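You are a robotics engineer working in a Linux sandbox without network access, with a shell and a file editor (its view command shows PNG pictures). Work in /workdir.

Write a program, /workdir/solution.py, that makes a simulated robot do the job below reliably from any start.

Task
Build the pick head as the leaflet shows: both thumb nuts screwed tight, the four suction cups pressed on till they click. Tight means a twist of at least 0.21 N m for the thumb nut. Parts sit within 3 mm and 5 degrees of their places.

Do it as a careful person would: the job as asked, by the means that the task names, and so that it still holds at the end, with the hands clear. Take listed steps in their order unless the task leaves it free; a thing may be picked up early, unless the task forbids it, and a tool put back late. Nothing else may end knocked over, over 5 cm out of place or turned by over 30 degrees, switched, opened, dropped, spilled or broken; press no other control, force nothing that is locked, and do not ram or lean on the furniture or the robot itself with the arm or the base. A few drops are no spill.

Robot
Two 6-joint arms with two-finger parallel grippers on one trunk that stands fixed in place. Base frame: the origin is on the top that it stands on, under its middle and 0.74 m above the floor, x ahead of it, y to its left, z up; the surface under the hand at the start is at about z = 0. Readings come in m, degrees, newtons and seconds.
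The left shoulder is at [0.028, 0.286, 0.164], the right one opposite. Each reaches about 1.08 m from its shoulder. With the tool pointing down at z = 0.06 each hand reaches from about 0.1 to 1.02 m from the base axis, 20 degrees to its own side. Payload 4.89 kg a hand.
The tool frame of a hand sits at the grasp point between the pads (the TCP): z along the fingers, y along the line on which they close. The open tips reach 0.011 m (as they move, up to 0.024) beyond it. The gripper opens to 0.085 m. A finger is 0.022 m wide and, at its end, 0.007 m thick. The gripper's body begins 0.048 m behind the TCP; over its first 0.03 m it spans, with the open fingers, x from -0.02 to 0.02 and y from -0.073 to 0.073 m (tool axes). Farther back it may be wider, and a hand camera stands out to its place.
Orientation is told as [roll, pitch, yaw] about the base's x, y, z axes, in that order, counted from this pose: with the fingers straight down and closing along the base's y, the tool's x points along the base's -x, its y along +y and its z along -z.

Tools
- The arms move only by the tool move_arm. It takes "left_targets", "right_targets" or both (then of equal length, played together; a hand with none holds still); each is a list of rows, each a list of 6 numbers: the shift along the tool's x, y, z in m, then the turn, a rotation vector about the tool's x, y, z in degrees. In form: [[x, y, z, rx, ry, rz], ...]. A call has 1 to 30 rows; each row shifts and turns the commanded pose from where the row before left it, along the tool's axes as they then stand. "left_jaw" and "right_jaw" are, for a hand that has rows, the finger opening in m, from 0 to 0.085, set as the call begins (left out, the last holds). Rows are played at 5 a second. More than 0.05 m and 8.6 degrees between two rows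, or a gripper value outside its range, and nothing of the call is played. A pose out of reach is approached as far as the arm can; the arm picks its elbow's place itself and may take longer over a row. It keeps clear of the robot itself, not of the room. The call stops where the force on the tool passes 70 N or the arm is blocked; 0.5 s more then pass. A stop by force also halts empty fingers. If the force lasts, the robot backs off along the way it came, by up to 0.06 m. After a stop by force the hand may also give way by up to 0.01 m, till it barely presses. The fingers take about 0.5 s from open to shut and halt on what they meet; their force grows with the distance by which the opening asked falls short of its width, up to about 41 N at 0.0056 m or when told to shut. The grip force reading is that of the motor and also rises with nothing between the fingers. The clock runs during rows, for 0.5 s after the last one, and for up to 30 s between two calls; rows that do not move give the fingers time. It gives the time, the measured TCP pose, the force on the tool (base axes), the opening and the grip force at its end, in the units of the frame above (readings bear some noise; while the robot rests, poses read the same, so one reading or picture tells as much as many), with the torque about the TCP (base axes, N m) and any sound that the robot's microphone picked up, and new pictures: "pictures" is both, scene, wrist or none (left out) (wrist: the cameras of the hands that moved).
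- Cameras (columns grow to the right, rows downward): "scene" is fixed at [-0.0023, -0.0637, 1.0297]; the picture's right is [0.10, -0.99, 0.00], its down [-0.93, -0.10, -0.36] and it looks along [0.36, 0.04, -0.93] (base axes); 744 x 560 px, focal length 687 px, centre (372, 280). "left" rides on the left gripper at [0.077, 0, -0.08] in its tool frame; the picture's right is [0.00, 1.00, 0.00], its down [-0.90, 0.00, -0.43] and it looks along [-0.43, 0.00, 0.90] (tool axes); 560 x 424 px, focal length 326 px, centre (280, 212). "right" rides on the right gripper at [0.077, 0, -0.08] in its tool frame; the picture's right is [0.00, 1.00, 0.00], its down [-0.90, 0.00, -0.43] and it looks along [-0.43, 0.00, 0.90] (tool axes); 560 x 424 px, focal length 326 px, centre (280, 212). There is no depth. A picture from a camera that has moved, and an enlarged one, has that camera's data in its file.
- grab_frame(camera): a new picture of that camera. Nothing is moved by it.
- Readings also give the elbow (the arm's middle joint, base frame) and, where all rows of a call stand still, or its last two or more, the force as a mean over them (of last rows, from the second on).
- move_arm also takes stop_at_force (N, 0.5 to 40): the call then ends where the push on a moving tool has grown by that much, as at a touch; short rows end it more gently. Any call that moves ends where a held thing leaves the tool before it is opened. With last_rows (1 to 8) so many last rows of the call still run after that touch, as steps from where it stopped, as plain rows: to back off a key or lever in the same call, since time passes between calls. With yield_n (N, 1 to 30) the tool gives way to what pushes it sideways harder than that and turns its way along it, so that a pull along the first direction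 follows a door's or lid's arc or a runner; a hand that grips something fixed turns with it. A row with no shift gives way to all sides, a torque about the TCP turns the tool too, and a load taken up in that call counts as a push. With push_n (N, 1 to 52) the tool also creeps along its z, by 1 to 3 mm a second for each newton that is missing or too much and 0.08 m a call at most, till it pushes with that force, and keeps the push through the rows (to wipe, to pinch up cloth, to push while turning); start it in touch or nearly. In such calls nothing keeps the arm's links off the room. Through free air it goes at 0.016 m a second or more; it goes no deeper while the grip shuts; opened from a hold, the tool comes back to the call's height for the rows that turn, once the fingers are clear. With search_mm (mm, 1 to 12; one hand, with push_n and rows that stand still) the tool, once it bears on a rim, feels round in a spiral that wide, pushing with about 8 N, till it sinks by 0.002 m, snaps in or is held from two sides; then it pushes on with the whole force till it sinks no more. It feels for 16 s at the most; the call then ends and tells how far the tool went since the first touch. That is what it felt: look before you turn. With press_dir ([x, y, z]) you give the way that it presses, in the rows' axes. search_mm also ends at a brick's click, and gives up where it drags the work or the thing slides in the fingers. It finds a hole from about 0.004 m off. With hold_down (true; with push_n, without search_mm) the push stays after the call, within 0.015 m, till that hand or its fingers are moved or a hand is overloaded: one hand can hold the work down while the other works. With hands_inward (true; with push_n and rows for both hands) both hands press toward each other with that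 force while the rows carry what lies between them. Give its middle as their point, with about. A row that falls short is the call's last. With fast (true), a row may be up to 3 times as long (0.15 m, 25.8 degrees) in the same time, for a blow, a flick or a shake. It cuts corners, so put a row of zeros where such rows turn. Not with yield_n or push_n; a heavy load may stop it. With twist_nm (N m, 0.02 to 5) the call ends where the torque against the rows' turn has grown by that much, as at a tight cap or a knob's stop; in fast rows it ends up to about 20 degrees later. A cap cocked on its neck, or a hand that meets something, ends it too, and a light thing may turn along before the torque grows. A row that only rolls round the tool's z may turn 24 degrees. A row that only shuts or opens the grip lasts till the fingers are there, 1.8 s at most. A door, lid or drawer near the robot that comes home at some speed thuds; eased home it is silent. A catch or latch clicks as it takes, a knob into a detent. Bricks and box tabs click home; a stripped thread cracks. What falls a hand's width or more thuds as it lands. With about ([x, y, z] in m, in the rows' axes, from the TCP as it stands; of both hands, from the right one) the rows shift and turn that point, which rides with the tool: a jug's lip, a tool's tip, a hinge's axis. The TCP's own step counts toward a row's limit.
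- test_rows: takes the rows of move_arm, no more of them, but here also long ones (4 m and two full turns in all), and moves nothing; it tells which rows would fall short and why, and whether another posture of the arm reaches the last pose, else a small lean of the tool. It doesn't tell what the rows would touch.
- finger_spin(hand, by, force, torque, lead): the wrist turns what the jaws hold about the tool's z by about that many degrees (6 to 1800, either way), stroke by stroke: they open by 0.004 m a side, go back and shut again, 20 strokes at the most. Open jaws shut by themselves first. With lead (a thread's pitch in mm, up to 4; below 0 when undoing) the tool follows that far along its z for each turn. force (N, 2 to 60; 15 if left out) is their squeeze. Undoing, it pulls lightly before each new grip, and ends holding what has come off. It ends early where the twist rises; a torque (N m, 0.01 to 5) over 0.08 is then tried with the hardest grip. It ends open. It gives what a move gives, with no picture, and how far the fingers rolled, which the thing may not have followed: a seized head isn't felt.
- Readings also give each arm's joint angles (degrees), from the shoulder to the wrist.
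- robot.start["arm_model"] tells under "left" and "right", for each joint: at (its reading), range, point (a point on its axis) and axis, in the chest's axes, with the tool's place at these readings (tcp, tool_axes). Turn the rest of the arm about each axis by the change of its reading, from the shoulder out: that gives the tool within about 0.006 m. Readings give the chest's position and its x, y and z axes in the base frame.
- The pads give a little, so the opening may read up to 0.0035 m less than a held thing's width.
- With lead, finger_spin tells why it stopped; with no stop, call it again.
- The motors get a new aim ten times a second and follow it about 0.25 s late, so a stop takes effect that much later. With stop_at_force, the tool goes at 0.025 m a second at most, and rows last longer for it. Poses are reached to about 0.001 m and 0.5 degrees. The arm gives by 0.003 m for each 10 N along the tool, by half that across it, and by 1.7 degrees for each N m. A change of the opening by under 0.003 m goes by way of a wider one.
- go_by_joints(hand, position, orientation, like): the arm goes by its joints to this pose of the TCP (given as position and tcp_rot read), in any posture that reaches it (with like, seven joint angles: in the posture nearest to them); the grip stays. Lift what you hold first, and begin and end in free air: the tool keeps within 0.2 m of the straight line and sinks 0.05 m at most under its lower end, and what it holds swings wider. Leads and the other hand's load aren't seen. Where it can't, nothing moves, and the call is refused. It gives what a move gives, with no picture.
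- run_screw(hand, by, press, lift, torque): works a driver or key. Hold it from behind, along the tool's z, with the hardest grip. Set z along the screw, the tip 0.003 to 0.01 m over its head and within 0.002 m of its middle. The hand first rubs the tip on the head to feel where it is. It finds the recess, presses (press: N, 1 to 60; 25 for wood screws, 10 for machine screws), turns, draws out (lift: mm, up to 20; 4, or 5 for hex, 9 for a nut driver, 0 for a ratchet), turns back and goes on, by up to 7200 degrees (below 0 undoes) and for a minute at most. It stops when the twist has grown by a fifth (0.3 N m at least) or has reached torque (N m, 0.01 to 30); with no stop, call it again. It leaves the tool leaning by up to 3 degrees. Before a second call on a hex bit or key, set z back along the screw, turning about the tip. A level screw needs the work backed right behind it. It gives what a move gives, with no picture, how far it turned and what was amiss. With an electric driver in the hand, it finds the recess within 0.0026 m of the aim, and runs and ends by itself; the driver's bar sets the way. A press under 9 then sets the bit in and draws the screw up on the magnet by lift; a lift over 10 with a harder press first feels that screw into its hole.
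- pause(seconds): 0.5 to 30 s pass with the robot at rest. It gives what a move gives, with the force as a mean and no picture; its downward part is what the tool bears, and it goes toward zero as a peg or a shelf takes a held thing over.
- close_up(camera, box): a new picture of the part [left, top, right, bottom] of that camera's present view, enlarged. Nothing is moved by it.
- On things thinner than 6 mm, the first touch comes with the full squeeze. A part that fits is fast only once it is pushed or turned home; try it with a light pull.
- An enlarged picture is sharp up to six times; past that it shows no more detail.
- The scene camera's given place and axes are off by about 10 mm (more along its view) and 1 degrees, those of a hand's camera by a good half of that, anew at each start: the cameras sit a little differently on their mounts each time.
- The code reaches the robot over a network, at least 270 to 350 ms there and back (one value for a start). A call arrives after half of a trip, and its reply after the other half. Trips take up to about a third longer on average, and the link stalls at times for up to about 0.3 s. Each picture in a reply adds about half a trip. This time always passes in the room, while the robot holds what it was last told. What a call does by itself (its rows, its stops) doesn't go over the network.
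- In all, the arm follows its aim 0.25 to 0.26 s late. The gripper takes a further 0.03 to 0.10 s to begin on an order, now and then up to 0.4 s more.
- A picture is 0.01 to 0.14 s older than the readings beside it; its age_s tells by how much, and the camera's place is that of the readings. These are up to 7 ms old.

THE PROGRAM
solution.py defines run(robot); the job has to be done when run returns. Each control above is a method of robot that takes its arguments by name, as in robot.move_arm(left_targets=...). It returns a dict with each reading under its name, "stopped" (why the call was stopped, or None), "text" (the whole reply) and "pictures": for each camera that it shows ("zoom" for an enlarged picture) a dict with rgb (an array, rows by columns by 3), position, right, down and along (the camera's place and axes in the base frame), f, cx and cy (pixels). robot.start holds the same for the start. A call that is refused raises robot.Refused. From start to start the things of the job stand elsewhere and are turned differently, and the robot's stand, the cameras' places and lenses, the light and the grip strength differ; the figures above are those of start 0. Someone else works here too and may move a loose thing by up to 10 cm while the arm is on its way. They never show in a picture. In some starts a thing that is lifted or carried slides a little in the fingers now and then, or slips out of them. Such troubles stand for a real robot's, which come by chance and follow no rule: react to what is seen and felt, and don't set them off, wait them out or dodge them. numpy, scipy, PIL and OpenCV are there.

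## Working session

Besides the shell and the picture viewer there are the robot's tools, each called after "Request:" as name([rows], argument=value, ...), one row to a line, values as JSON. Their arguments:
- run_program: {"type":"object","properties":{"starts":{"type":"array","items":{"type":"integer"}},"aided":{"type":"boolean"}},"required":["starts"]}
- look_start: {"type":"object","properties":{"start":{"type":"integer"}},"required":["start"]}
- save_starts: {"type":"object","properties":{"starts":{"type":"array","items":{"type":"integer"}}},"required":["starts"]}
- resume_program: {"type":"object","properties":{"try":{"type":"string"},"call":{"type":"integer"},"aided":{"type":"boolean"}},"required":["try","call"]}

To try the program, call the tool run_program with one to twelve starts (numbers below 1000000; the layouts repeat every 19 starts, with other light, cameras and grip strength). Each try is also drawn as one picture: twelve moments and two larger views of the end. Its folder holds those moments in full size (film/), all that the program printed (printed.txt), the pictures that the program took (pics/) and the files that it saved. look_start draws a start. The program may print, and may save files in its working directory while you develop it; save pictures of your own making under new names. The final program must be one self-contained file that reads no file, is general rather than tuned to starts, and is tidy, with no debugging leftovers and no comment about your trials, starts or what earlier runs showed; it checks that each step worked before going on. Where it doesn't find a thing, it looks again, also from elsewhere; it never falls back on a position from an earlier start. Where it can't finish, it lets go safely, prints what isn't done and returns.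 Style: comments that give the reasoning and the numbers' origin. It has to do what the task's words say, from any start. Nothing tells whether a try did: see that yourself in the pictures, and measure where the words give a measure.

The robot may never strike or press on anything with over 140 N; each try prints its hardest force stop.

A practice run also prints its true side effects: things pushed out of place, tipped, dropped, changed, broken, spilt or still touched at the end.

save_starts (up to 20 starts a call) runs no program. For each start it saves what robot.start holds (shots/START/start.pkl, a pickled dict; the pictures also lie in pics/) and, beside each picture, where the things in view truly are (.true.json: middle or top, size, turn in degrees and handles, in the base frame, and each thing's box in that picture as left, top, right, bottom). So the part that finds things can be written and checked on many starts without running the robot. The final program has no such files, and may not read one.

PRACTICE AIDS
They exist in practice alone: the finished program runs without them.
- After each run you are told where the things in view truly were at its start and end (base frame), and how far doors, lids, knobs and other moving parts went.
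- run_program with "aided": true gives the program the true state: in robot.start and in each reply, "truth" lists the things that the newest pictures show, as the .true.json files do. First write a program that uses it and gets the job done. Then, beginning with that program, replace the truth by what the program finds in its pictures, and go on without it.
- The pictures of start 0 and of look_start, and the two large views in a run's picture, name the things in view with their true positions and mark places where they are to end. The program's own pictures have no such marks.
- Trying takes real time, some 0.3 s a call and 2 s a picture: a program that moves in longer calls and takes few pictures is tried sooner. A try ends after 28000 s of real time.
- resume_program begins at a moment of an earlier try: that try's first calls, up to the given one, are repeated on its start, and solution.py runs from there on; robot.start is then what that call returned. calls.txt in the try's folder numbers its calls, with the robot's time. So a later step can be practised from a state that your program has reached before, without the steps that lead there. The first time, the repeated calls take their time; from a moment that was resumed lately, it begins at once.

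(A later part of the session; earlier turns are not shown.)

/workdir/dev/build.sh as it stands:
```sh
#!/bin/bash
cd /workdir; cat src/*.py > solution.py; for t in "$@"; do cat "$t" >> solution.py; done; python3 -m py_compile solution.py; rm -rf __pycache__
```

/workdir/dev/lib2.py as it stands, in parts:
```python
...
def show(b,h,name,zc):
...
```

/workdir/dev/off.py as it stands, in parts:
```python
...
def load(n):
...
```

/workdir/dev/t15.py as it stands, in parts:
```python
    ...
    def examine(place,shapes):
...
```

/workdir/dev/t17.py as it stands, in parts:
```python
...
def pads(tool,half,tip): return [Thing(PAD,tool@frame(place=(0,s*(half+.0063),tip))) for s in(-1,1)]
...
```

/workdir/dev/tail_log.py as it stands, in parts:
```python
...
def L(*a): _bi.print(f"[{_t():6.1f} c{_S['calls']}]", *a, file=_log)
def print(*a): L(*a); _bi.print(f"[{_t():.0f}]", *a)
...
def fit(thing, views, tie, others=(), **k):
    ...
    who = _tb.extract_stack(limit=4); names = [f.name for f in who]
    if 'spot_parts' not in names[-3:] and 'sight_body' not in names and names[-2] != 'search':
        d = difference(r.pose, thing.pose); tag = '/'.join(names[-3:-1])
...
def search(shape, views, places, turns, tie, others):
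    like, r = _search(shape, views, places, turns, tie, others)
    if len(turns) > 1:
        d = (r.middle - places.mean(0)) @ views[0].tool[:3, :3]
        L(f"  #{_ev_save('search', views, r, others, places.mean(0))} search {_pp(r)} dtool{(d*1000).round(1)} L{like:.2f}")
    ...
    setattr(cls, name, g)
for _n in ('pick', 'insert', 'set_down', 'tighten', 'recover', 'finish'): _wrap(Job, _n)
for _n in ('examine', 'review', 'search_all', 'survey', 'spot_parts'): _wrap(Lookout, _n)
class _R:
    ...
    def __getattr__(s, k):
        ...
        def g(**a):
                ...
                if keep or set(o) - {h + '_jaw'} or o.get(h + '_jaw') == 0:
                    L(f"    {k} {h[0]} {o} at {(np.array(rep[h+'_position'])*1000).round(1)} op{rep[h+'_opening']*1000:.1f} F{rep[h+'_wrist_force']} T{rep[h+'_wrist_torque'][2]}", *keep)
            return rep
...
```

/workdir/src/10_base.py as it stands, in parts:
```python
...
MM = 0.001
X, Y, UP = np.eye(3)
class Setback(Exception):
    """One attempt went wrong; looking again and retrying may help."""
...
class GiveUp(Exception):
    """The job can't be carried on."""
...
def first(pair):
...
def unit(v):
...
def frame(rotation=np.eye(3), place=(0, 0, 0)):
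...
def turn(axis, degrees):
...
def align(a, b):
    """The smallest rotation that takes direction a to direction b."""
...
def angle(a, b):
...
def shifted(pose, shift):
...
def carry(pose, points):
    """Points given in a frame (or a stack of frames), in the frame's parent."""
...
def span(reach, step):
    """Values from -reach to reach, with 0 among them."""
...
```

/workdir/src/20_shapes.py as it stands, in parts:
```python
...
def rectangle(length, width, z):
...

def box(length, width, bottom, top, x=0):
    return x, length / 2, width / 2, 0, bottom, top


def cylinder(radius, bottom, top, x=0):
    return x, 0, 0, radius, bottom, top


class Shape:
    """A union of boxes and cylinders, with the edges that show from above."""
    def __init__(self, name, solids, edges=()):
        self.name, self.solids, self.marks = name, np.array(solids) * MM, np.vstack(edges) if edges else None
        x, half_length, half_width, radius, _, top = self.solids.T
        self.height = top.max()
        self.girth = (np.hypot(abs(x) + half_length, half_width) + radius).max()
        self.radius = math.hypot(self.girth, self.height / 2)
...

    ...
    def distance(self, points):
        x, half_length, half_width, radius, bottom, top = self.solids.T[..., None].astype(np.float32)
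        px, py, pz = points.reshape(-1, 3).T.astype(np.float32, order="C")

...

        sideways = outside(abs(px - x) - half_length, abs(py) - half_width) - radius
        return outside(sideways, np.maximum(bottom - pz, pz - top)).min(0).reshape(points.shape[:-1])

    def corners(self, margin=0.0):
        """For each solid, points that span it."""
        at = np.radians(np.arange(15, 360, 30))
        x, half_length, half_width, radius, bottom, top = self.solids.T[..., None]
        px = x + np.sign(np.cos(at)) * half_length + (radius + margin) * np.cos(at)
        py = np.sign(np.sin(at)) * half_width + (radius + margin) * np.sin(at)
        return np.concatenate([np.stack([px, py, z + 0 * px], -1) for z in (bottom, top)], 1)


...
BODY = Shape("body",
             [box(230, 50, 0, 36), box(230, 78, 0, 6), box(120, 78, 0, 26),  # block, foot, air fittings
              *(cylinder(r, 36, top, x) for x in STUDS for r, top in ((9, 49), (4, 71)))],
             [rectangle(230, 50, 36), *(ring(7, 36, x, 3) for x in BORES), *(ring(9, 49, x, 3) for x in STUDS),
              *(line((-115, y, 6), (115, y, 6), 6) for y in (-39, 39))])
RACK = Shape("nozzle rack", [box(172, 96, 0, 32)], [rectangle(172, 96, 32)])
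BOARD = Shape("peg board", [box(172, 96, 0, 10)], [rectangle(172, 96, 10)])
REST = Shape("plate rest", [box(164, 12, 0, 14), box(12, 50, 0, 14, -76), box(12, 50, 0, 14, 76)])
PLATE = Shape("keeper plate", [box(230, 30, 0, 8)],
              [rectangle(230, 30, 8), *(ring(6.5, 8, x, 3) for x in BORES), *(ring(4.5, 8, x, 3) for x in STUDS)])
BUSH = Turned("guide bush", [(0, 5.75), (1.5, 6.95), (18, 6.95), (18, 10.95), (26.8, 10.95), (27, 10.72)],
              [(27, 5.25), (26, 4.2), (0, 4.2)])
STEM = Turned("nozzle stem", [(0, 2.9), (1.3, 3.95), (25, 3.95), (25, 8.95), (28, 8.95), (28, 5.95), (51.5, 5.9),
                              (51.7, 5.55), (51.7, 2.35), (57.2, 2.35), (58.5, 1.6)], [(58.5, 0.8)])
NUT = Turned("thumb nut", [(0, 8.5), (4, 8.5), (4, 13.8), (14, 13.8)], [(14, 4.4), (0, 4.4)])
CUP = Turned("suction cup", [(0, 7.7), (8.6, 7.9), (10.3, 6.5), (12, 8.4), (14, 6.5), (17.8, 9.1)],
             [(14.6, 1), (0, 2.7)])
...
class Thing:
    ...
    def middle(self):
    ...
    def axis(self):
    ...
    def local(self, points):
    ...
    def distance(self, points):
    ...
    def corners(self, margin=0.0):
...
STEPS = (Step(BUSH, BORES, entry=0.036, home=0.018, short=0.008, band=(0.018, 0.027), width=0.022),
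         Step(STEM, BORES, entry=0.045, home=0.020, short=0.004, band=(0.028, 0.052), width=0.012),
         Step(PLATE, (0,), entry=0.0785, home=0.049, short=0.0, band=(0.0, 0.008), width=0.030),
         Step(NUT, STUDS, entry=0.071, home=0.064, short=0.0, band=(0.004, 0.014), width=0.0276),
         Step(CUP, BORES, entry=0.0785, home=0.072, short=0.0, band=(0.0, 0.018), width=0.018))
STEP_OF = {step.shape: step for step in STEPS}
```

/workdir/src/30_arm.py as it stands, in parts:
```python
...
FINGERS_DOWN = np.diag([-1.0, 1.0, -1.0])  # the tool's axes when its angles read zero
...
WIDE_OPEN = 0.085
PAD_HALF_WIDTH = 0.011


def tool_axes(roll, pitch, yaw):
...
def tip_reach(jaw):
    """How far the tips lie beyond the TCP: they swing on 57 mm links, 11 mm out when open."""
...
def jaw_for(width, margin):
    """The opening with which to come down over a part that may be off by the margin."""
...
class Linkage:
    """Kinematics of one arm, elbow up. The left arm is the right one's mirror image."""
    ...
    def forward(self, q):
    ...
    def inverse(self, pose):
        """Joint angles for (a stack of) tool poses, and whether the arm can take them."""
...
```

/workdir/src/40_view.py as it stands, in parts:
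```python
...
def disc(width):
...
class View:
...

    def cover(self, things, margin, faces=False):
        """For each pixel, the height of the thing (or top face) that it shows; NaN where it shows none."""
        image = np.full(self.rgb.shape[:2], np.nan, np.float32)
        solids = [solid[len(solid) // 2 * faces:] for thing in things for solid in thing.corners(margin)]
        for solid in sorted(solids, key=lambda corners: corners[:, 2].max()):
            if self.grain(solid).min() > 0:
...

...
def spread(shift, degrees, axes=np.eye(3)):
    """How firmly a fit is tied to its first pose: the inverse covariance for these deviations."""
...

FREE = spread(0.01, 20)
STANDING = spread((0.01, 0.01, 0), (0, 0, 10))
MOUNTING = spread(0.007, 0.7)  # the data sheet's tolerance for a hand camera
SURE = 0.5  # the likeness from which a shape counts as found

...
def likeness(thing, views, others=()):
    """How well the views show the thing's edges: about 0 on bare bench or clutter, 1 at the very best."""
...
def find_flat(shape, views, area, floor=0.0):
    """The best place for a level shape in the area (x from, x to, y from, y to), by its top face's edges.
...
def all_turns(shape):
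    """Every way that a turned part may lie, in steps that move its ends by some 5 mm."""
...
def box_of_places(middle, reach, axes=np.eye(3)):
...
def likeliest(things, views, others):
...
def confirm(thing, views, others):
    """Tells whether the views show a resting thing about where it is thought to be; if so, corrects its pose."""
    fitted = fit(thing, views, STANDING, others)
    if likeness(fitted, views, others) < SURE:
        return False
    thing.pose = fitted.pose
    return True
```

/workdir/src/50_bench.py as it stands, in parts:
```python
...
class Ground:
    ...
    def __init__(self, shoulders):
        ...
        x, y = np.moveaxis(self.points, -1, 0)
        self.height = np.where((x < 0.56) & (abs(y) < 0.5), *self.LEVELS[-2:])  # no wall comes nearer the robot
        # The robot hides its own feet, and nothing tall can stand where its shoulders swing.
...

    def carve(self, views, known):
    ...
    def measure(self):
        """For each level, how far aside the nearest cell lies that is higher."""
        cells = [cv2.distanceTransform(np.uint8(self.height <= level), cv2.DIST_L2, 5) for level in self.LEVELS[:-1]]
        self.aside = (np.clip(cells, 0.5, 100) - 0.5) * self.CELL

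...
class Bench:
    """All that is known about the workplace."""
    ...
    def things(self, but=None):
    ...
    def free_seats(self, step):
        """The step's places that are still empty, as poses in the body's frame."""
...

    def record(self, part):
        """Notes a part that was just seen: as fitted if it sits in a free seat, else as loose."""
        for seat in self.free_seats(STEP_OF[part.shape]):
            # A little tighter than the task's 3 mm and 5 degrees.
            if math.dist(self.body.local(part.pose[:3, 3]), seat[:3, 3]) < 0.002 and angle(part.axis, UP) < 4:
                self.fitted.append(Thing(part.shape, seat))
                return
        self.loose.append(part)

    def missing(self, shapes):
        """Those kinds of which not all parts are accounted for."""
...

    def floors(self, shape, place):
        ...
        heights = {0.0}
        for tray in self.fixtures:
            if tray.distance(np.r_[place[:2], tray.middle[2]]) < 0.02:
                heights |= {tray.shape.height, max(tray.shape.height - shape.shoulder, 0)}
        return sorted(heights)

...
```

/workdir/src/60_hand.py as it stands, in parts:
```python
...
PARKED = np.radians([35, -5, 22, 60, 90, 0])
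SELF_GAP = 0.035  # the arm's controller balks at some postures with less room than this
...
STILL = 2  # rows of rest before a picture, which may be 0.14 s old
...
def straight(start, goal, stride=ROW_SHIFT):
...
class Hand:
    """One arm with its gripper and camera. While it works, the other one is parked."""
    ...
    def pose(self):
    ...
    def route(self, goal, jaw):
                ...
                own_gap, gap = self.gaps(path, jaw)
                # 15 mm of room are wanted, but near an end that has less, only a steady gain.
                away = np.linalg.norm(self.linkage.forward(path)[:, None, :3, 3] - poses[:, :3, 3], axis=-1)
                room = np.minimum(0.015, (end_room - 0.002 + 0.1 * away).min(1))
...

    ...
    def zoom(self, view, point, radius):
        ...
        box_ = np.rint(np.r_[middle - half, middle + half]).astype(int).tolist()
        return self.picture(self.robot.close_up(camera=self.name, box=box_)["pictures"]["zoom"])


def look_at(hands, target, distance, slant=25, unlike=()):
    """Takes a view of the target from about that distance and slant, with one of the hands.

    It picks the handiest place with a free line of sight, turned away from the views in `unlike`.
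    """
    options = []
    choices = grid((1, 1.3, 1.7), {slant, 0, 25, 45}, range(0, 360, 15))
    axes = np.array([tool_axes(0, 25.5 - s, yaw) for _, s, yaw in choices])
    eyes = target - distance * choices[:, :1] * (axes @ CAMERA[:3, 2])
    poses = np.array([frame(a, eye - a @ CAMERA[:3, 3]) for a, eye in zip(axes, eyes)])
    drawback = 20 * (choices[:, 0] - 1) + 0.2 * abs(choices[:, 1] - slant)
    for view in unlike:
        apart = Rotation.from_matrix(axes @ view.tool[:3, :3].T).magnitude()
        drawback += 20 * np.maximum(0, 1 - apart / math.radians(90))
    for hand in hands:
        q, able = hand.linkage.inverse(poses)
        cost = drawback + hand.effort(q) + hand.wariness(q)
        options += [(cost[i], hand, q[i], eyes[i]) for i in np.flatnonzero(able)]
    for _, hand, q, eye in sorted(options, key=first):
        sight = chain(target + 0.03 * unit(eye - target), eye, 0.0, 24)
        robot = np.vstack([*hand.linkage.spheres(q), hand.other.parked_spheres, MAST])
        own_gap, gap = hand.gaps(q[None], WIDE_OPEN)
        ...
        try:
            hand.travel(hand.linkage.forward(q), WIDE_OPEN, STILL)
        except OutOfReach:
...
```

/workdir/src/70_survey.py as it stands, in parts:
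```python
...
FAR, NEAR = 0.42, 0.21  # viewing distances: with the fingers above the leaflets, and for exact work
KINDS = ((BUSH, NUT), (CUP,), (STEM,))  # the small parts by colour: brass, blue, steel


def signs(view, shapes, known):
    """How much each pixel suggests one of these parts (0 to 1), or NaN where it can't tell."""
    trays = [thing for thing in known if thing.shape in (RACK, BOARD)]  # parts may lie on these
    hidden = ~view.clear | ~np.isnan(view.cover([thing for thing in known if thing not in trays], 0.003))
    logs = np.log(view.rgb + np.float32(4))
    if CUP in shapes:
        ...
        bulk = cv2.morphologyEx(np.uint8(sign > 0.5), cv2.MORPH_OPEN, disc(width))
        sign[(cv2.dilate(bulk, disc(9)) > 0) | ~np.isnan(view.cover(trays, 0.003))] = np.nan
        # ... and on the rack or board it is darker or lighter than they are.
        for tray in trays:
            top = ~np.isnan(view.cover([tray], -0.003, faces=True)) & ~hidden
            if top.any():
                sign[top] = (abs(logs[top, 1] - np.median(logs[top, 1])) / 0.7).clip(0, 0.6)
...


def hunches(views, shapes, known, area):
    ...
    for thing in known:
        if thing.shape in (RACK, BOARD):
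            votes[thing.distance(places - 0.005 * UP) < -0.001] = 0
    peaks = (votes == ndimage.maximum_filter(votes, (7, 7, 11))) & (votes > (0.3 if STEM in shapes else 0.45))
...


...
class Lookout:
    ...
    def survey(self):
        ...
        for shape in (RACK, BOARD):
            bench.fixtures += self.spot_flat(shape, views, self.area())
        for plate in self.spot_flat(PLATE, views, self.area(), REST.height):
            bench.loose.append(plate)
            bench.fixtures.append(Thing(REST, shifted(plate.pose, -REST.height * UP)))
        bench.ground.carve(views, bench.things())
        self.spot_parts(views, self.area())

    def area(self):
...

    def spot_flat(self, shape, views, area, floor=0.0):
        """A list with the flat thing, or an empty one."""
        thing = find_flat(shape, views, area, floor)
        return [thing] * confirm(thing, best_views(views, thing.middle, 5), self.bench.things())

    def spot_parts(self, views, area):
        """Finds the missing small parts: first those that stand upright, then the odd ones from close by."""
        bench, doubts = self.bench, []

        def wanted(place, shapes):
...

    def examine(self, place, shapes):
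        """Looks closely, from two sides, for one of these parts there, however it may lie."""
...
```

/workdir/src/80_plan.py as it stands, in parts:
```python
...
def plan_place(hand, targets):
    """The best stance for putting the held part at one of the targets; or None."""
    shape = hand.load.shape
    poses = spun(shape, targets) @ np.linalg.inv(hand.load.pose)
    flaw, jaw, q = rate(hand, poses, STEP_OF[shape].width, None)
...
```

```bash
cd /workdir; python3 - <<'E'
def sub(f,a,b,n=1):
    s=open(f).read(); assert s.count(a)>=1,(f,a); open(f,'w').write(s.replace(a,b) if n==0 else s.replace(a,b,n))
f='src/20_shapes.py'
sub(f,'''def box(length, width, bottom, top, x=0):
    return x, length / 2, width / 2, 0, bottom, top


def cylinder(radius, bottom, top, x=0):
    return x, 0, 0, radius, bottom, top
''','''def box(length, width, bottom, top, x=0):
    return x, 0, length / 2, width / 2, 0, bottom, top


def cylinder(radius, bottom, top, x=0, y=0):
    return x, y, 0, 0, radius, bottom, top
''')
sub(f,'''        x, half_length, half_width, radius, _, top = self.solids.T
        self.height = top.max()
        self.girth = (np.hypot(abs(x) + half_length, half_width) + radius).max()''','''        x, y, half_length, half_width, radius, _, top = self.solids.T
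        self.height = top.max()
        self.girth = (np.hypot(abs(x) + half_length, abs(y) + half_width) + radius).max()''')
sub(f,"x, half_length, half_width, radius, bottom, top = self.solids.T[..., None].astype","x, y, half_length, half_width, radius, bottom, top = self.solids.T[..., None].astype")
sub(f,"abs(py) - half_width","abs(py - y) - half_width")
sub(f,"        x, half_length, half_width, radius, bottom, top = self.solids.T[..., None]\n","        x, y, half_length, half_width, radius, bottom, top = self.solids.T[..., None]\n")
sub(f,"py = np.sign(np.sin(at))","py = y + np.sign(np.sin(at))")
sub(f,'''BOARD = Shape("peg board", [box(172, 96, 0, 10)], [rectangle(172, 96, 10)])''','''BOARD = Shape("peg board",  # its pegs may be along either side
              [box(172, 96, 0, 10), *(cylinder(2, 10, 16, x, y) for x in (-63, -21, 21, 63) for y in (-26, 26))],
              [rectangle(172, 96, 10)])''')
sub(f,'''        self.height = top.max()
''','''        self.height, self.deck = top.max(), top[0]  # other things may stand on the first solid
''')
sub(f,'''    def corners(self, margin=0.0):
        return carry(self.pose, self.shape.corners(margin))
''','''    def corners(self, margin=0.0):
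        return carry(self.pose, self.shape.corners(margin))

    def flipped(self):
        return Thing(self.shape, self.pose @ frame(turn(X, 180), UP * self.shape.height))
''')
f='src/30_arm.py'
sub(f,'''PAD_HALF_WIDTH = 0.011
''','''PAD_HALF_WIDTH = 0.011
FINGER = Shape("finger", [box(23, 14, -50, 0.5)])  # its end, a little oversize, from the tip backward
''')
f='src/40_view.py'
sub(f,'''        solids = [solid[len(solid) // 2 * faces:] for thing in things for solid in thing.corners(margin)]
''','''        solids = [solid[len(solid) // 2 * decks:] for thing in things
                  for solid in thing.corners(margin)[:1 if decks else None]]
''')
sub(f,'''    def cover(self, things, margin, faces=False):
        """For each pixel, the height of the thing (or top face) that it shows; NaN where it shows none."""''','''    def cover(self, things, margin, decks=False):
        """For each pixel, the height of the thing (or just its deck) that it shows; NaN where it shows none."""''')
sub(f,'''    fitted = fit(thing, views, STANDING, others)
    if likeness(fitted, views, others) < SURE:
        return False
''','''    fitted = fit(thing, views, STANDING, others)
    # Less proof is needed for a thing being just where it was than for its having moved.
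    if likeness(fitted, views, others) < (FAINT if math.dist(fitted.middle, thing.middle) < 0.0015 else SURE):
        return False
''')
sub(f,"SURE = 0.5  # the likeness from which a shape counts as found","SURE, FAINT = 0.5, 0.35  # the likeness from which a shape counts as found, and as present where expected")
sub(f,"FREE = spread(0.01, 20)\n","")
f='src/50_bench.py'
sub(f,"(x < 0.56)","(x < 0.6)")
sub(f,'''        cells = [cv2.distanceTransform(np.uint8(self.height <= level), cv2.DIST_L2, 5) for level in self.LEVELS[:-1]]
''','''        # Views from the front can't carve the air before a leaflet's face. The leaflets lean back by
        # 28 degrees and all else is low, so short of the walls a slope of 20 degrees bounds the heights.
        row = np.arange(self.SIZE[0])[:, None]
        behind = (row - np.maximum.accumulate(row * (self.height <= self.LEVELS[0]))) * self.CELL
        bound = np.maximum(behind / math.tan(math.radians(20)), self.LEVELS[6])
        height = np.where(self.height < self.LEVELS[-1], np.minimum(self.height, bound), self.height)
        cells = [cv2.distanceTransform(np.uint8(height <= level), cv2.DIST_L2, 5) for level in self.LEVELS[:-1]]
''')
sub(f,'''    def record(self, part):
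        """Notes a part that was just seen: as fitted if it sits in a free seat, else as loose."""
        for seat in self.free_seats(STEP_OF[part.shape]):
            # A little tighter than the task's 3 mm and 5 degrees.
            if math.dist(self.body.local(part.pose[:3, 3]), seat[:3, 3]) < 0.002 and angle(part.axis, UP) < 4:
                self.fitted.append(Thing(part.shape, seat))
                return
        self.loose.append(part)
''','''    def record(self, part):
        """Notes a part that was just seen: as fitted if it sits in a free seat, else as loose."""
        for seat in self.free_seats(STEP_OF[part.shape]):
            off = self.body.local(part.pose[:3, 3]) - seat[:3, 3]
            # A little tighter than the task's 3 mm and 5 degrees; no part can sit too deep.
            if math.hypot(*off[:2]) < 0.0025 and -0.005 < off[2] < 0.002 and angle(part.axis, UP) < 4:
                self.fitted.append(Thing(part.shape, seat))
                return
        self.loose.append(part)
''')
sub(f,'''        for tray in self.fixtures:
            if tray.distance(np.r_[place[:2], tray.middle[2]]) < 0.02:
                heights |= {tray.shape.height, max(tray.shape.height - shape.shoulder, 0)}
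''','''        for tray in [self.body, *self.fixtures]:
            if tray.distance(np.r_[place[:2], tray.shape.deck / 2]) < 0.02:
                heights |= {tray.shape.deck, max(tray.shape.deck - shape.shoulder, 0)}
''')
f='src/60_hand.py'
sub(f,'''                # 15 mm of room are wanted, but near an end that has less, only a steady gain.
                away = np.linalg.norm(self.linkage.forward(path)[:, None, :3, 3] - poses[:, :3, 3], axis=-1)''','''                # 15 mm of room are wanted, but near an end that has less, only a steady gain on the way aside.
                away = np.linalg.norm(self.linkage.forward(path)[:, None, :2, 3] - poses[:, :2, 3], axis=-1)''')
sub(f,'''        return self.picture(self.robot.close_up(camera=self.name, box=box_)["pictures"]["zoom"])
''','''        return self.picture(self.robot.close_up(camera=self.name, box=box_)["pictures"]["zoom"])

    def measure_load(self, view):
        """Corrects how the held part sits in the fingers, where it may have slid.

        One camera judges distance poorly, so a bolder guess has to fit clearly better: the part has
        kept its place, or slid the way its weight pulls, or shifted and turned anyhow between the pads.
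        """
        held, tool, shape = self.held, self.pose, self.load.shape
        zoom = [replace(self.zoom(view, held.middle, shape.radius + 0.012), robot=np.empty((0, 4)))]
        half, tip = STEP_OF[shape].width / 2 + 0.0063, tip_reach(STEP_OF[shape].width)
        fingers = [Thing(FINGER, tool @ frame(place=(0, y, tip))) for y in (-half, half)]
        level = unit(np.cross(tool[:3, 1], UP))
        axes = np.c_[level, tool[:3, 1], np.cross(level, tool[:3, 1])]
        tilts = span(24, math.degrees(min(0.07, 0.0025 / shape.radius)))
        options = [(likeness(fit(held, zoom, spread(0.00015, 0.3), fingers, (0.5, 0.25)), zoom, fingers), held)]
        for doubt, reach, turns, tie in ((0.08, (0, 0, 0.012), [0], spread((0.00015, 0.0003, 0.003), 0.3, axes)),
                                         (0.16, (0.01, 0, 0.012), tilts,
                                          spread((0.002, 0.0003, 0.003), (0.3, 4, 0.3), axes))):
            like, seen = search(shape, zoom, box_of_places(held.middle, reach, axes),
                                [turn(axes[:, 1], tilt) @ held.pose[:3, :3] for tilt in turns], tie, fingers)
            options.append((like - doubt if like > FAINT else -1, seen))
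        self.load.pose = np.linalg.inv(tool) @ max(options, key=first)[1].pose
''')
sub(f,"            hand.travel(hand.linkage.forward(q), WIDE_OPEN, STILL)","            hand.travel(hand.linkage.forward(q), None if hand.load else WIDE_OPEN, STILL)")
f='src/70_survey.py'
sub(f,'''    trays = [thing for thing in known if thing.shape in (RACK, BOARD)]  # parts may lie on these
    hidden = ~view.clear | ~np.isnan(view.cover([thing for thing in known if thing not in trays], 0.003))
''','''    trays = [thing for thing in known if thing.shape in TRAYS]
    parts = [thing for thing in known if thing.shape in SMALL]
    body = [thing for thing in known if thing.shape is BODY]  # its air fittings are brass and blue as well
    hidden = (~view.clear | ~np.isnan(view.cover(parts, 0.003))
              | ~np.isnan(view.cover(body, 0.003)) & np.isnan(view.cover(body, 0, decks=True)))
''')
sub(f,'''        sign[(cv2.dilate(bulk, disc(9)) > 0) | ~np.isnan(view.cover(trays, 0.003))] = np.nan
        # ... and on the rack or board it is darker or lighter than they are.
        for tray in trays:
            top = ~np.isnan(view.cover([tray], -0.003, faces=True)) & ~hidden
''','''        sign[(cv2.dilate(bulk, disc(9)) > 0) | ~np.isnan(view.cover(known, 0.003))] = np.nan
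        # ... and on top of a larger thing it is darker or lighter than that.
        for tray in trays:
            top = ~np.isnan(view.cover([tray], -0.003, decks=True)) & ~hidden
''')
sub(f,'''        if thing.shape in (RACK, BOARD):
            votes''','''        if thing.shape in TRAYS:
            votes''')
sub(f,'''KINDS = ((BUSH, NUT), (CUP,), (STEM,))  # the small parts by colour: brass, blue, steel
''','''KINDS = ((BUSH, NUT), (CUP,), (STEM,))  # the small parts by colour: brass, blue, steel
SMALL = sum(KINDS, ())
TRAYS = (RACK, BOARD, BODY)  # parts may lie on these
''')
sub(f,'''        for plate in self.spot_flat(PLATE, views, self.area(), REST.height):
            bench.loose.append(plate)
            bench.fixtures.append(Thing(REST, shifted(plate.pose, -REST.height * UP)))
        bench.ground.carve(views, bench.things())
        self.spot_parts(views, self.area())
''','''        self.spot_plate(views, self.area())
        bench.fixtures += [Thing(REST, shifted(plate.pose, -REST.height * UP))
                           for plate in bench.loose if plate.pose[2, 3] > REST.height / 2]
        bench.ground.carve(views, bench.things())
        self.spot_parts(views, self.area())
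''')
sub(f,'''    def spot_parts(self, views, area):
        """Finds the missing small parts: first those that stand upright, then the odd ones from close by."""
        bench, doubts = self.bench, []
''','''    def spot_plate(self, views, area):
        """Finds the plate if it is missing: on its rest, on the bench, or, if it fell, askew on something."""
        bench, options = self.bench, []
        for floor in (REST.height, 0, RACK.deck, STEP_OF[PLATE].home, 0.072) if bench.missing([PLATE]) else ():
            plate = find_flat(PLATE, views, area, floor)
            near = best_views(views, plate.middle, 5)
            options.append(likeliest([fit(plate, near, tie, bench.things()) for tie in (STANDING, spread(0.01, 5))],
                                     near, bench.things()))
            if options[-1][0] > 0.8:
                break
        like, plate = max(options, key=first, default=(0, None))
        if like > SURE:
            bench.record(plate)

    def spot_parts(self, views, area):
        """Finds the missing small parts: first those that stand upright, then the odd ones from close by."""
        bench, doubts = self.bench, []
''')
sub(f,'''    def spot_flat(self, shape, views, area, floor=0.0):
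        """A list with the flat thing, or an empty one."""
        thing = find_flat(shape, views, area, floor)
        return [thing] * confirm(thing, best_views(views, thing.middle, 5), self.bench.things())

''','')
sub(f,'''            bench.fixtures += self.spot_flat(shape, views, self.area())
''','''            tray = find_flat(shape, views, self.area())
            if confirm(tray, best_views(views, tray.middle, 5), bench.things()):
                bench.fixtures.append(tray)
''')
s=open(f).read(); a=s.index('    def examine(self')
s=s[:a]+'''    def examine(self, place, shapes, likely=()):
        """Looks closely, from two sides, for one of these parts there: in a likely pose, or lying anyhow."""
        views, zooms, known = [], [], self.bench.things()
        for _ in range(2):
            views.append(look_at(self.hands, place, NEAR, slant=30, unlike=views))
            zooms.append(views[-1].hand.zoom(views[-1], place, max(0.06, shapes[0].radius)))
        places = box_of_places(np.r_[place[:2], max(place[2], 0.024)], (0.026, 0.026, 0.02))
        options = [search(shape, zooms, places, all_turns(shape), spread(0.005, 8), known)
                   for shape in shapes if shape in SMALL]
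        for part in likely:
            like, seen = likeliest([fit(part, zooms, spread(0.002, 2), known)], zooms, known)
            options.append((like + SURE - FAINT, seen))
        like, part = max(options, key=first)
        if like > SURE:
            self.bench.record(part)
        self.bench.ground.carve(views, self.bench.things())

    def review(self, place):
        """After a setback: looks round that place, forgets the parts that are gone and finds missing ones."""
        bench, views = self.bench, []
        place = np.r_[place[:2], 0.02]
        area = (place[0] - 0.2, place[0] + 0.2, place[1] - 0.2, place[1] + 0.2)
        for _ in range(3):
            with contextlib.suppress(OutOfReach):
                views.append(look_at(self.hands, place, 0.3, unlike=views))
        if bench.body.distance(place) < 0.1 and not self.track_body(views):
            self.refind_body()
        bench.loose = [part for part in bench.loose
                       if part.distance(place) > 0.05 or confirm(part, views, bench.things(but=part))]
        if views:
            self.spot_plate(views, area)
            self.spot_parts(views, area)

    def search_all(self, slant):
        views = list(self.sweep(self.area(), slant=slant))
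        self.spot_plate(views, self.area())
        self.spot_parts(views, self.area())

    def track_body(self, views, others=()):
        """The body isn't fastened, so its pose is refreshed whenever it is in sight; tells if it was."""
        return confirm(self.bench.body, views, [*self.bench.things(), *others])

    def refind_body(self):
        """Finds the body after it was moved, keeping which of its ends is which."""
        bench, views = self.bench, []
        hands = [hand for hand in self.hands if hand.load] or self.hands
        for _ in range(2):
            views.append(look_at(hands, bench.body.middle, 0.36, unlike=views))
        x, y, _ = bench.body.middle
        seen = find_flat(BODY, views, (x - 0.25, x + 0.25, y - 0.25, y + 0.25))
        if not confirm(seen, views, [seen, *(hand.held for hand in hands if hand.load)]):
            raise Setback("the body isn't to be seen")
        bench.body.pose = seen.pose @ frame(turn(UP, 180 * (seen.pose[:3, 0] @ bench.body.pose[:3, 0] < 0)))


'''
open(f,'w').write(s)
E
cat > src/90_job.py <<'E'


# -------------------------------------------------------------------- the job

TIGHT = 0.32  # N m: half as much again as the task's 0.21, as the torque reading is noisy by 0.03
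PITCH = 1.25  # mm: the studs are M8
NUT_DOWN = 0.057  # a tight nut's bottom lies on the keeper plate
PATIENCE = 10  # setbacks that one step of the leaflet may have


class Job:
    def __init__(self, robot):
        readings = dict(robot.start)
        self.robot = robot
        self.bench = Bench([Linkage(name, robot.start).base for name in ("left", "right")])
        self.hands = left, right = [Hand(name, robot, readings, self.bench) for name in ("left", "right")]
        left.other, right.other = right, left
        self.lookout = Lookout(self.hands, self.bench)
        self.hand, self.spot = left, None  # the hand that works, and where
        self.tries = 0  # at fitting the part that it holds

    def build(self):
        for hand in self.hands:
            hand.rise(0.09)  # above all that stands on the bench, which isn't known yet
        for hand in self.hands:
            hand.follow(hand.rows_between(hand.joints, PARKED))
        self.lookout.survey()
        for step in STEPS:
            self.persist(functools.partial(self.bench.free_seats, step), functools.partial(self.advance, step))
            if step.shape is NUT:
                self.persist(self.slack_nuts, self.tighten)

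    def persist(self, remaining, attempt):
        """Repeats the attempt while something remains to be done, taking stock after each setback."""
        shaken = False
        for _ in range(len(remaining()) + PATIENCE):
            try:
                if shaken:
                    self.recover()
                    shaken = False
                if remaining():
                    attempt()
                if not remaining():
                    return
            except Setback as why:
                print(f"setback: {why}")
                shaken = True
        raise GiveUp("too many setbacks")

    def recover(self):
        """Gets the hand clear and, if it is empty, looks at what has changed."""
        hand = self.hand
        if hand.load and not hand.grips(hand.load.shape):
            self.spot, hand.load = hand.held.middle, None
        clear = shifted(hand.aim, np.clip(0.15 - hand.aim[2, 3], 0, HOVER) * UP)
        if hand.load and hand.feel(clear):  # it is stuck, and pulling harder would lift the body
            self.spot, hand.load = hand.held.middle, None
        if not hand.load:
            hand.set_jaw(min(hand.opening + 0.008, WIDE_OPEN))
            hand.move(clear)
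            self.lookout.review(self.spot)

    def seats(self, step):
        """The poses in which the step's parts are still to be let go, but for those that a stray part blocks."""
        seats = [self.bench.body.pose @ shifted(seat, step.short * UP) for seat in self.bench.free_seats(step)]
        strays = [part for part in self.bench.loose if part.shape is not step.shape]
        return [seat for seat in seats
                if all(Thing(step.shape, seat).distance(part.middle) > part.shape.radius for part in strays)]

    def advance(self, step):
        """Brings one part to its seat or, if no grip serves for that, to a place where one will."""
        if not self.hand.load:
            self.pick(*self.choose(step))
        self.tries += 1
        if self.hand.load.shape is not step.shape or self.tries > 3 or not self.insert(step):
            self.set_down()

    def choose(self, step):
        """The next part to pick up, the poses where it may go, and the stance for picking it up."""
        bench = self.bench
        for slant in (0, 25, 45):
            if not any(part.shape is step.shape for part in bench.loose):
                self.lookout.search_all(slant)
        # What lies on the body goes first. Upright parts go before the odd ones, which need more room.
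        parts = [part for part in bench.loose if bench.is_on_body(part)]
        parts = parts or sorted((part for part in bench.loose if part.shape is step.shape), key=lambda part: (
            angle(part.axis, UP) > 10, math.dist(part.middle, self.hand.pose[:3, 3])))
        if not parts:
            if bench.free_seats(step):
                raise GiveUp(f"no {step.shape.name} is to be found")
            raise Setback(f"a {step.shape.name} was in place already")
        self.spot, shape = parts[0].middle, parts[0].shape
        for targets in (self.seats(step) * (shape is step.shape), *resting_places(bench, shape, self.spot)):
            for part in parts:
                if targets and part.shape is shape and (stance := plan_pick(self.hands, part, targets)):
                    return part, targets, stance
        raise Setback(f"there is no room to grip a {shape.name}")

    def pick(self, part, targets, stance):
        bench, name = self.bench, part.shape.name
        hand = self.hand = stance.hand
        self.spot, self.tries = part.middle, 0
        hand.travel(stance.hover, WIDE_OPEN, STILL)
        view = hand.look()
        zoom, others = [hand.zoom(view, part.middle, part.shape.radius + 0.012)], bench.things(but=part)
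        if not confirm(part, zoom, others):
            bench.loose.remove(part)
            raise Setback(f"a {name} isn't where it was")
        if part.shape in SMALL:  # from afar, some look much the same either way up
            part.pose = likeliest([part, fit(part.flipped(), zoom, STANDING, others)], zoom, others)[1].pose
        for other in bench.loose:
            if other is not part and other.distance(part.middle) < 0.05:
                confirm(other, [view], bench.things(but=other))
        stance = plan_pick([hand], part, targets)
        if stance is None:
            raise Setback(f"the {name} needs another grip")
        hand.travel(stance.hover, stance.jaw)
        if hand.feel(stance.pose):
            hand.mishaps.append(hand.joints)
            raise Setback(f"the fingers met something above the {name}")
        hand.set_jaw(0)
        if not hand.grips(part.shape):
            hand.mishaps.append(hand.joints)
            raise Setback(f"the fingers didn't get the {name}")
        bench.loose.remove(part)
        # The pads centre the part and square it to themselves.
        seen = min(np.linalg.inv(hand.pose) @ spun(part.shape, [part.pose]), key=lambda pose: -pose[1, 1])
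        hand.load = Thing(part.shape, frame(align(seen[:3, 1], Y) @ seen[:3, :3], seen[:3, 3] * [1, 0, 1]))
        hand.rise(HOVER)

    def approach(self, targets, on_body=False):
        """Carries the part to above the best of targets(), measures it there and returns the stance, or None."""
        hand = self.hand
        stance = plan_place(hand, targets())
        for _ in range(4):
            if stance is None:
                break
            self.spot = (stance.pose @ hand.load.pose)[:3, 3]
            hand.travel(stance.hover, rest=STILL)
            view = hand.look()
            hand.measure_load(view)
            if on_body and not self.lookout.track_body([view], [hand.held]):
                self.lookout.refind_body()
                on_body = False
            stance = plan_place(hand, targets())
            if stance and len(straight(hand.aim, stance.hover, 0.02)) == 1:
                break
        return stance

    def insert(self, step):
        """Fits the held part; tells whether there was a way to try it."""
        hand, name = self.hand, step.shape.name
        stance = self.approach(functools.partial(self.seats, step), on_body=True)
        if stance is None:
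            return False
        depth = step.entry - step.home - step.short
        hand.move(shifted(stance.pose, (depth + 0.005) * UP), rest=1)
        hand.clicked = False

        def is_in():
            if not hand.grips(step.shape):
                raise Setback(f"the {name} has left the fingers")
            return hand.clicked if step.shape is CUP else hand.pose[2, 3] < stance.pose[2, 3] + depth / 3

        hand.feel(stance.pose)
        if not is_in():
            hand.press(12, search_mm=3)
        if not is_in():
            raise Setback(f"the {name} didn't go in")
        part = Thing(step.shape, shifted(stance.pose @ hand.load.pose, -step.short * UP))
        self.release(stance)
        self.check_seat(part)
        return True

    def release(self, stance):
        self.hand.load = None
        self.hand.set_jaw(stance.jaw)
        self.hand.rise(HOVER)

    def sight_on_body(self, part):
        """From above the part: how high it sits on the body, as a fitted copy, or None if it doesn't show."""
        hand = self.hand
        hand.play([], WIDE_OPEN, STILL)
        view, before = hand.look(), self.bench.body.pose
        self.lookout.track_body([view], [part])
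        part.pose = self.bench.body.pose @ np.linalg.inv(before) @ part.pose
        zoom, known = [hand.zoom(view, part.middle, part.shape.radius + 0.012)], self.bench.things()
        tie = spread((0.0003, 0.0003, 0.004), 0.5)
        like, seen = likeliest([fit(Thing(part.shape, shifted(part.pose, z * UP)), zoom, tie, known)
                                for z in (0, 0.004, 0.008)], zoom, known)
        return seen if like > FAINT else None

    def check_seat(self, part):
        """Looks whether the part has gone home and notes it; in doubt, from two more sides."""
        bench = self.bench
        fitted = len(bench.fitted)
        if seen := self.sight_on_body(part):
            bench.record(seen)
        if len(bench.fitted) == fitted:
            bench.loose = [other for other in bench.loose if other is not seen]
            self.lookout.examine(part.middle, [part.shape], [part])
        if len(bench.fitted) == fitted:
            raise Setback(f"the {part.shape.name} doesn't look seated")

    def set_down(self):
        hand, shape = self.hand, self.hand.load.shape
        for targets in resting_places(self.bench, shape, hand.pose[:3, 3]):
            if stance := self.approach(targets.copy):
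                hand.feel(stance.pose)
                part = hand.held
                self.release(stance)
                self.lookout.examine(part.middle, [shape], [part])
                return
        raise GiveUp(f"there is no room to set the {shape.name} down")

    def slack_nuts(self):
        return [part for part in self.bench.fitted if part.shape is NUT and part.pose[2, 3] > NUT_DOWN]

    def tighten(self):
        """Screws one nut down until the wrist feels the torque, and looks whether it lies on the plate."""
        nut, body, width = self.slack_nuts()[0], self.bench.body, STEP_OF[NUT].width
        # The tips stay 2 mm above the nut's bottom, so that they never rub on the plate.
        grip = frame(FINGERS_DOWN, (0, 0, 0.002 + tip_reach(width)))
        grips_, options = spun(NUT, [nut.pose]) @ grip, []
        for hand in self.hands:
            q, able = hand.linkage.inverse(body.pose @ grips_)
            own_gap, _ = hand.gaps(q, WIDE_OPEN)
            cost = hand.effort(q) + hand.wariness(q) + 3 * abs(q[:, 5]) + 500 * max(SELF_GAP - own_gap.min(), 0)
            options += [(cost[i], hand, grips_[i]) for i in np.flatnonzero(able)]
        if not options:
            raise GiveUp("a thumb nut is out of reach")
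        _, hand, grip = min(options, key=first)
        self.hand, self.spot = hand, carry(body.pose, nut.middle)
        hand.travel(shifted(body.pose @ grip, HOVER * UP), WIDE_OPEN, STILL)
        if not self.lookout.track_body([hand.look()]):
            raise Setback("the body isn't where it was")
        hand.move(shifted(body.pose @ grip, 0.02 * UP), jaw_for(width, 0.002), rest=1)
        if hand.feel(body.pose @ grip):
            raise Setback("the fingers met something above the nut")
        for _ in range(4):
            reply = hand.heed(self.robot.finger_spin(hand=hand.name, by=1800, lead=PITCH, torque=TIGHT))
            if reply["stopped"]:
                break
        hand.rise(HOVER)
        seen = self.sight_on_body(Thing(NUT, body.pose @ frame(place=(nut.pose[0, 3], 0, NUT_DOWN))))
        if "torque asked for" not in str(reply["stopped"]) or seen and seen.pose[2, 3] > NUT_DOWN + 0.003:
            raise Setback("the nut didn't come tight")
        nut.pose[2, 3] = NUT_DOWN

    def finish(self):
        for hand in self.hands:
            hand.park()


def run(robot):
    job = Job(robot)
    try:
        job.build()
    except (GiveUp, Setback, robot.Refused) as why:
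        print(f"stopped: {why}")
    job.finish()
E
python3 - <<'E'
def sub(f,a,b,n=1):
    s=open(f).read(); assert s.count(a)>=1,(f,a); open(f,'w').write(s.replace(a,b) if n==0 else s.replace(a,b,n))
sub('/workdir/src/50_bench.py','''    def missing(self''','''    def is_on_body(self, part):
        x, y, z = abs(self.body.local(part.middle))
        return x < 0.115 and y < 0.025 and z > BODY.deck - 0.01

    def missing(self''')
f='/workdir/dev/tail_log.py'
sub(f,"if 'spot_parts' not in names[-3:] and 'sight_body' not in names and names[-2] != 'search':","if 'spot_parts' not in names[-3:] and 'sight_body' not in names and names[-2] != 'search' and not (names[-2] in ('pick',) and r.axis[2] < -.9 and likeness(r, views, others) < .4) and not (names[-2] == 'sight_on_body' and _S.setdefault('k', [0]).append(0) is None and len(_S['k']) % 3 != 2):")
sub(f,"    if len(turns) > 1:\n","    if _tb.extract_stack(limit=2)[0].name == 'measure_load':\n        L(f\"      guess {len(turns)} d{((r.middle - places.mean(0)) * 1000).round(1)} t{angle(r.axis, turns[len(turns)//2][:, 2]):.1f} L{like:.2f}\")\n    elif len(turns) > 1:\n")
sub(f,"('pick', 'insert', 'set_down', 'tighten', 'recover', 'finish')","('pick', 'insert', 'set_down', 'tighten', 'recover', 'finish', 'release')")
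sub(f,"'survey', 'spot_parts')","'survey', 'spot_parts', 'refind_body')")
sub(f,"op{rep[h+'_opening']*1000:.1f}","{rep[h+'_tcp_rot']} op{rep[h+'_opening']*1000:.1f}")
sub(f,"x[:200]","x[:160]")
E
cd /workdir; dev/build.sh dev/tail_log.py; cd dev; rm bench*.pkl; OMP_NUM_THREADS=1 timeout 550 python3 t15.py 1 0 4 10 11 3
```

```text
   examine 0.5 nozzle stem   [195.5 376.   30.1] tilt 0.0 yaw -4.23 [0.195, 0.376, 0.029] 0 4.0
1 15 6.9s stem[195 376] l f17 lean30 m4.0 2.4s | nut[ 191 -296] l f8 lean0 m4.0 0.2s
   examine 0.44 nozzle stem   [499.9 158.9  30. ] tilt 0.3 yaw -2.67 [0.5, 0.159, 0.029] 0 1.6
0 15 4.9s bush[303 293] r f6 lean15 m4.0 0.6s | stem[114  36] l f10 lean15 m4.0 0.9s | nut[ 201 -318] l f13 lean15 m4.0 0.8s
   examine 0.42 nozzle stem   [321.9 205.8  24.6] tilt 176.2 yaw 179.93 [0.321, 0.206, 0.029] 0 3.4
   examine 0.23 nozzle stem   [366.2 295.4   4.3] tilt 91.7 yaw -157.69 [0.364, 0.297, 0.008] 98 4.7
   examine 0.5 nozzle stem   [229.8 -94.8  45.5] tilt 179.2 yaw 178.92 [0.314, -0.108, 0.009] 0 4.7
4 15 12.5s bush[212 367] l f14 lean30 m4.0 3.6s | stem[344 402] r f10 lean15 m4.0 0.9s | stem[322 206] NONE 0.0s | stem[230 -95] NONE 0.0s | nut[  65 -278] l f28 lean30 m1.5 4.7s | cup[ 110 -162] l f9 lean0 m4.0 0.3s
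   examine 0.5 nozzle stem   [480.1 192.9  29.1] tilt 0.3 yaw -9.71 [0.48, 0.193, 0.029] 0 4.8
   examine 0.27 nozzle stem   [350.6 120.4   9.3] tilt 103.9 yaw -143.17 [0.352, 0.121, 0.008] 98 4.6
   examine 0.54 nozzle stem   [280.3 104.8  44.4] tilt 179.2 yaw -177.48 [0.352, 0.121, 0.008] 98 4.6
10 15 5.7s stem[280 105] NONE 0.0s | nut[ 99 -83] r f7 lean0 m4.0 0.3s | cup[ 107 -140] r f8 lean0 m4.0 0.5s
   examine 0.41 nozzle stem   [393.3 200.4  29. ] tilt 1.3 yaw -8.92 [0.393, 0.201, 0.029] 0 6.3
   examine 0.46 nozzle stem   [406.5 150.3  30.4] tilt 0.6 yaw -7.59 [0.406, 0.151, 0.029] 0 5.0
   examine 0.42 nozzle stem   [285.1 214.9  33. ] tilt 7.3 yaw 122.95 [0.284, 0.216, 0.036] 0 4.6
11 15 5.0s bush[199 294] r f6 lean0 m4.0 0.2s | bush[236 396] l f11 lean15 m4.0 0.6s | stem[285 215] r f7 lean7 m4.0 0.2s | cup[ 192 -302] l f14 lean0 m4.0 0.8s | cup[ 556 -253] r f12 lean0 m1.5 0.4s
   examine 0.46 nozzle stem   [406.9 263.8  30.1] tilt 0.3 yaw -10.56 [0.407, 0.264, 0.029] 0 4.2
   examine 0.47 nozzle stem   [284.8 154.5  35.8] tilt 3.3 yaw -7.63 [0.284, 0.155, 0.036] 4 4.2Traceback (most recent call last):
  File "/workdir/dev/t15.py", line 20, in <module>
    t0=time.time(); s=plan_pick(J.hands,part,J.seats(step)); dt=time.time()-t0
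                      ~~~~~~~~~^^^^^^^^^^^^^^^^^^^^^^^^^^^^
  File "solution_src", line 1457, in plan_pick
  File "solution_src", line 1424, in spun
    return _nx.concatenate(arrs, 0, dtype=dtype, casting=casting)
           ~~~~~~~~~~~~~~~^^^^^^^^^^^^^^^^^^^^^^^^^^^^^^^^^^^^^^^
ValueError: need at least one array to concatenate
```

```bash
cd /workdir; cat > dev/ed.py <<'E'
def sub(f,a,b,n=1):
    f='/workdir/'+f; s=open(f).read(); assert s.count(a)>=1,(f,a); open(f,'w').write(s.replace(a,b) if n==0 else s.replace(a,b,n))
def between(f,a,b,new):
    f='/workdir/'+f; s=open(f).read(); i=s.index(a); j=s.index(b,i) if b else len(s); open(f,'w').write(s[:i]+new+s[j:])
E
cd dev; python3 - <<'E'
from ed import *
f='src/70_survey.py'
sub(f,'''    body = [thing for thing in known if thing.shape is BODY]  # its air fittings are brass and blue as well
    hidden = (~view.clear | ~np.isnan(view.cover(parts, 0.003))
              | ~np.isnan(view.cover(body, 0.003)) & np.isnan(view.cover(body, 0, decks=True)))
''','''    body = [thing for thing in known if thing.shape is BODY]  # its fittings and studs have the parts' colours
    heights = view.cover(body, 0.003)
    hidden = (~view.clear | ~np.isnan(view.cover(parts, 0.003)) | (heights > BODY.deck + MM)
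              | (heights > 0) & np.isnan(view.cover(body, 0, decks=True)))
''')
sub('src/50_bench.py','''        self.loose.append(part)
''','''        if part.shape is not STEM or self.body.distance(part.middle) > 0:  # else it was a stud, which looks alike
            self.loose.append(part)
''')
sub('src/80_plan.py','''    shape = hand.load.shape
    poses = spun''','''    if not targets:
        return None
    shape = hand.load.shape
    poses = spun''')
E
cd ..; dev/build.sh dev/tail_log.py
```

```text
(no output)
```

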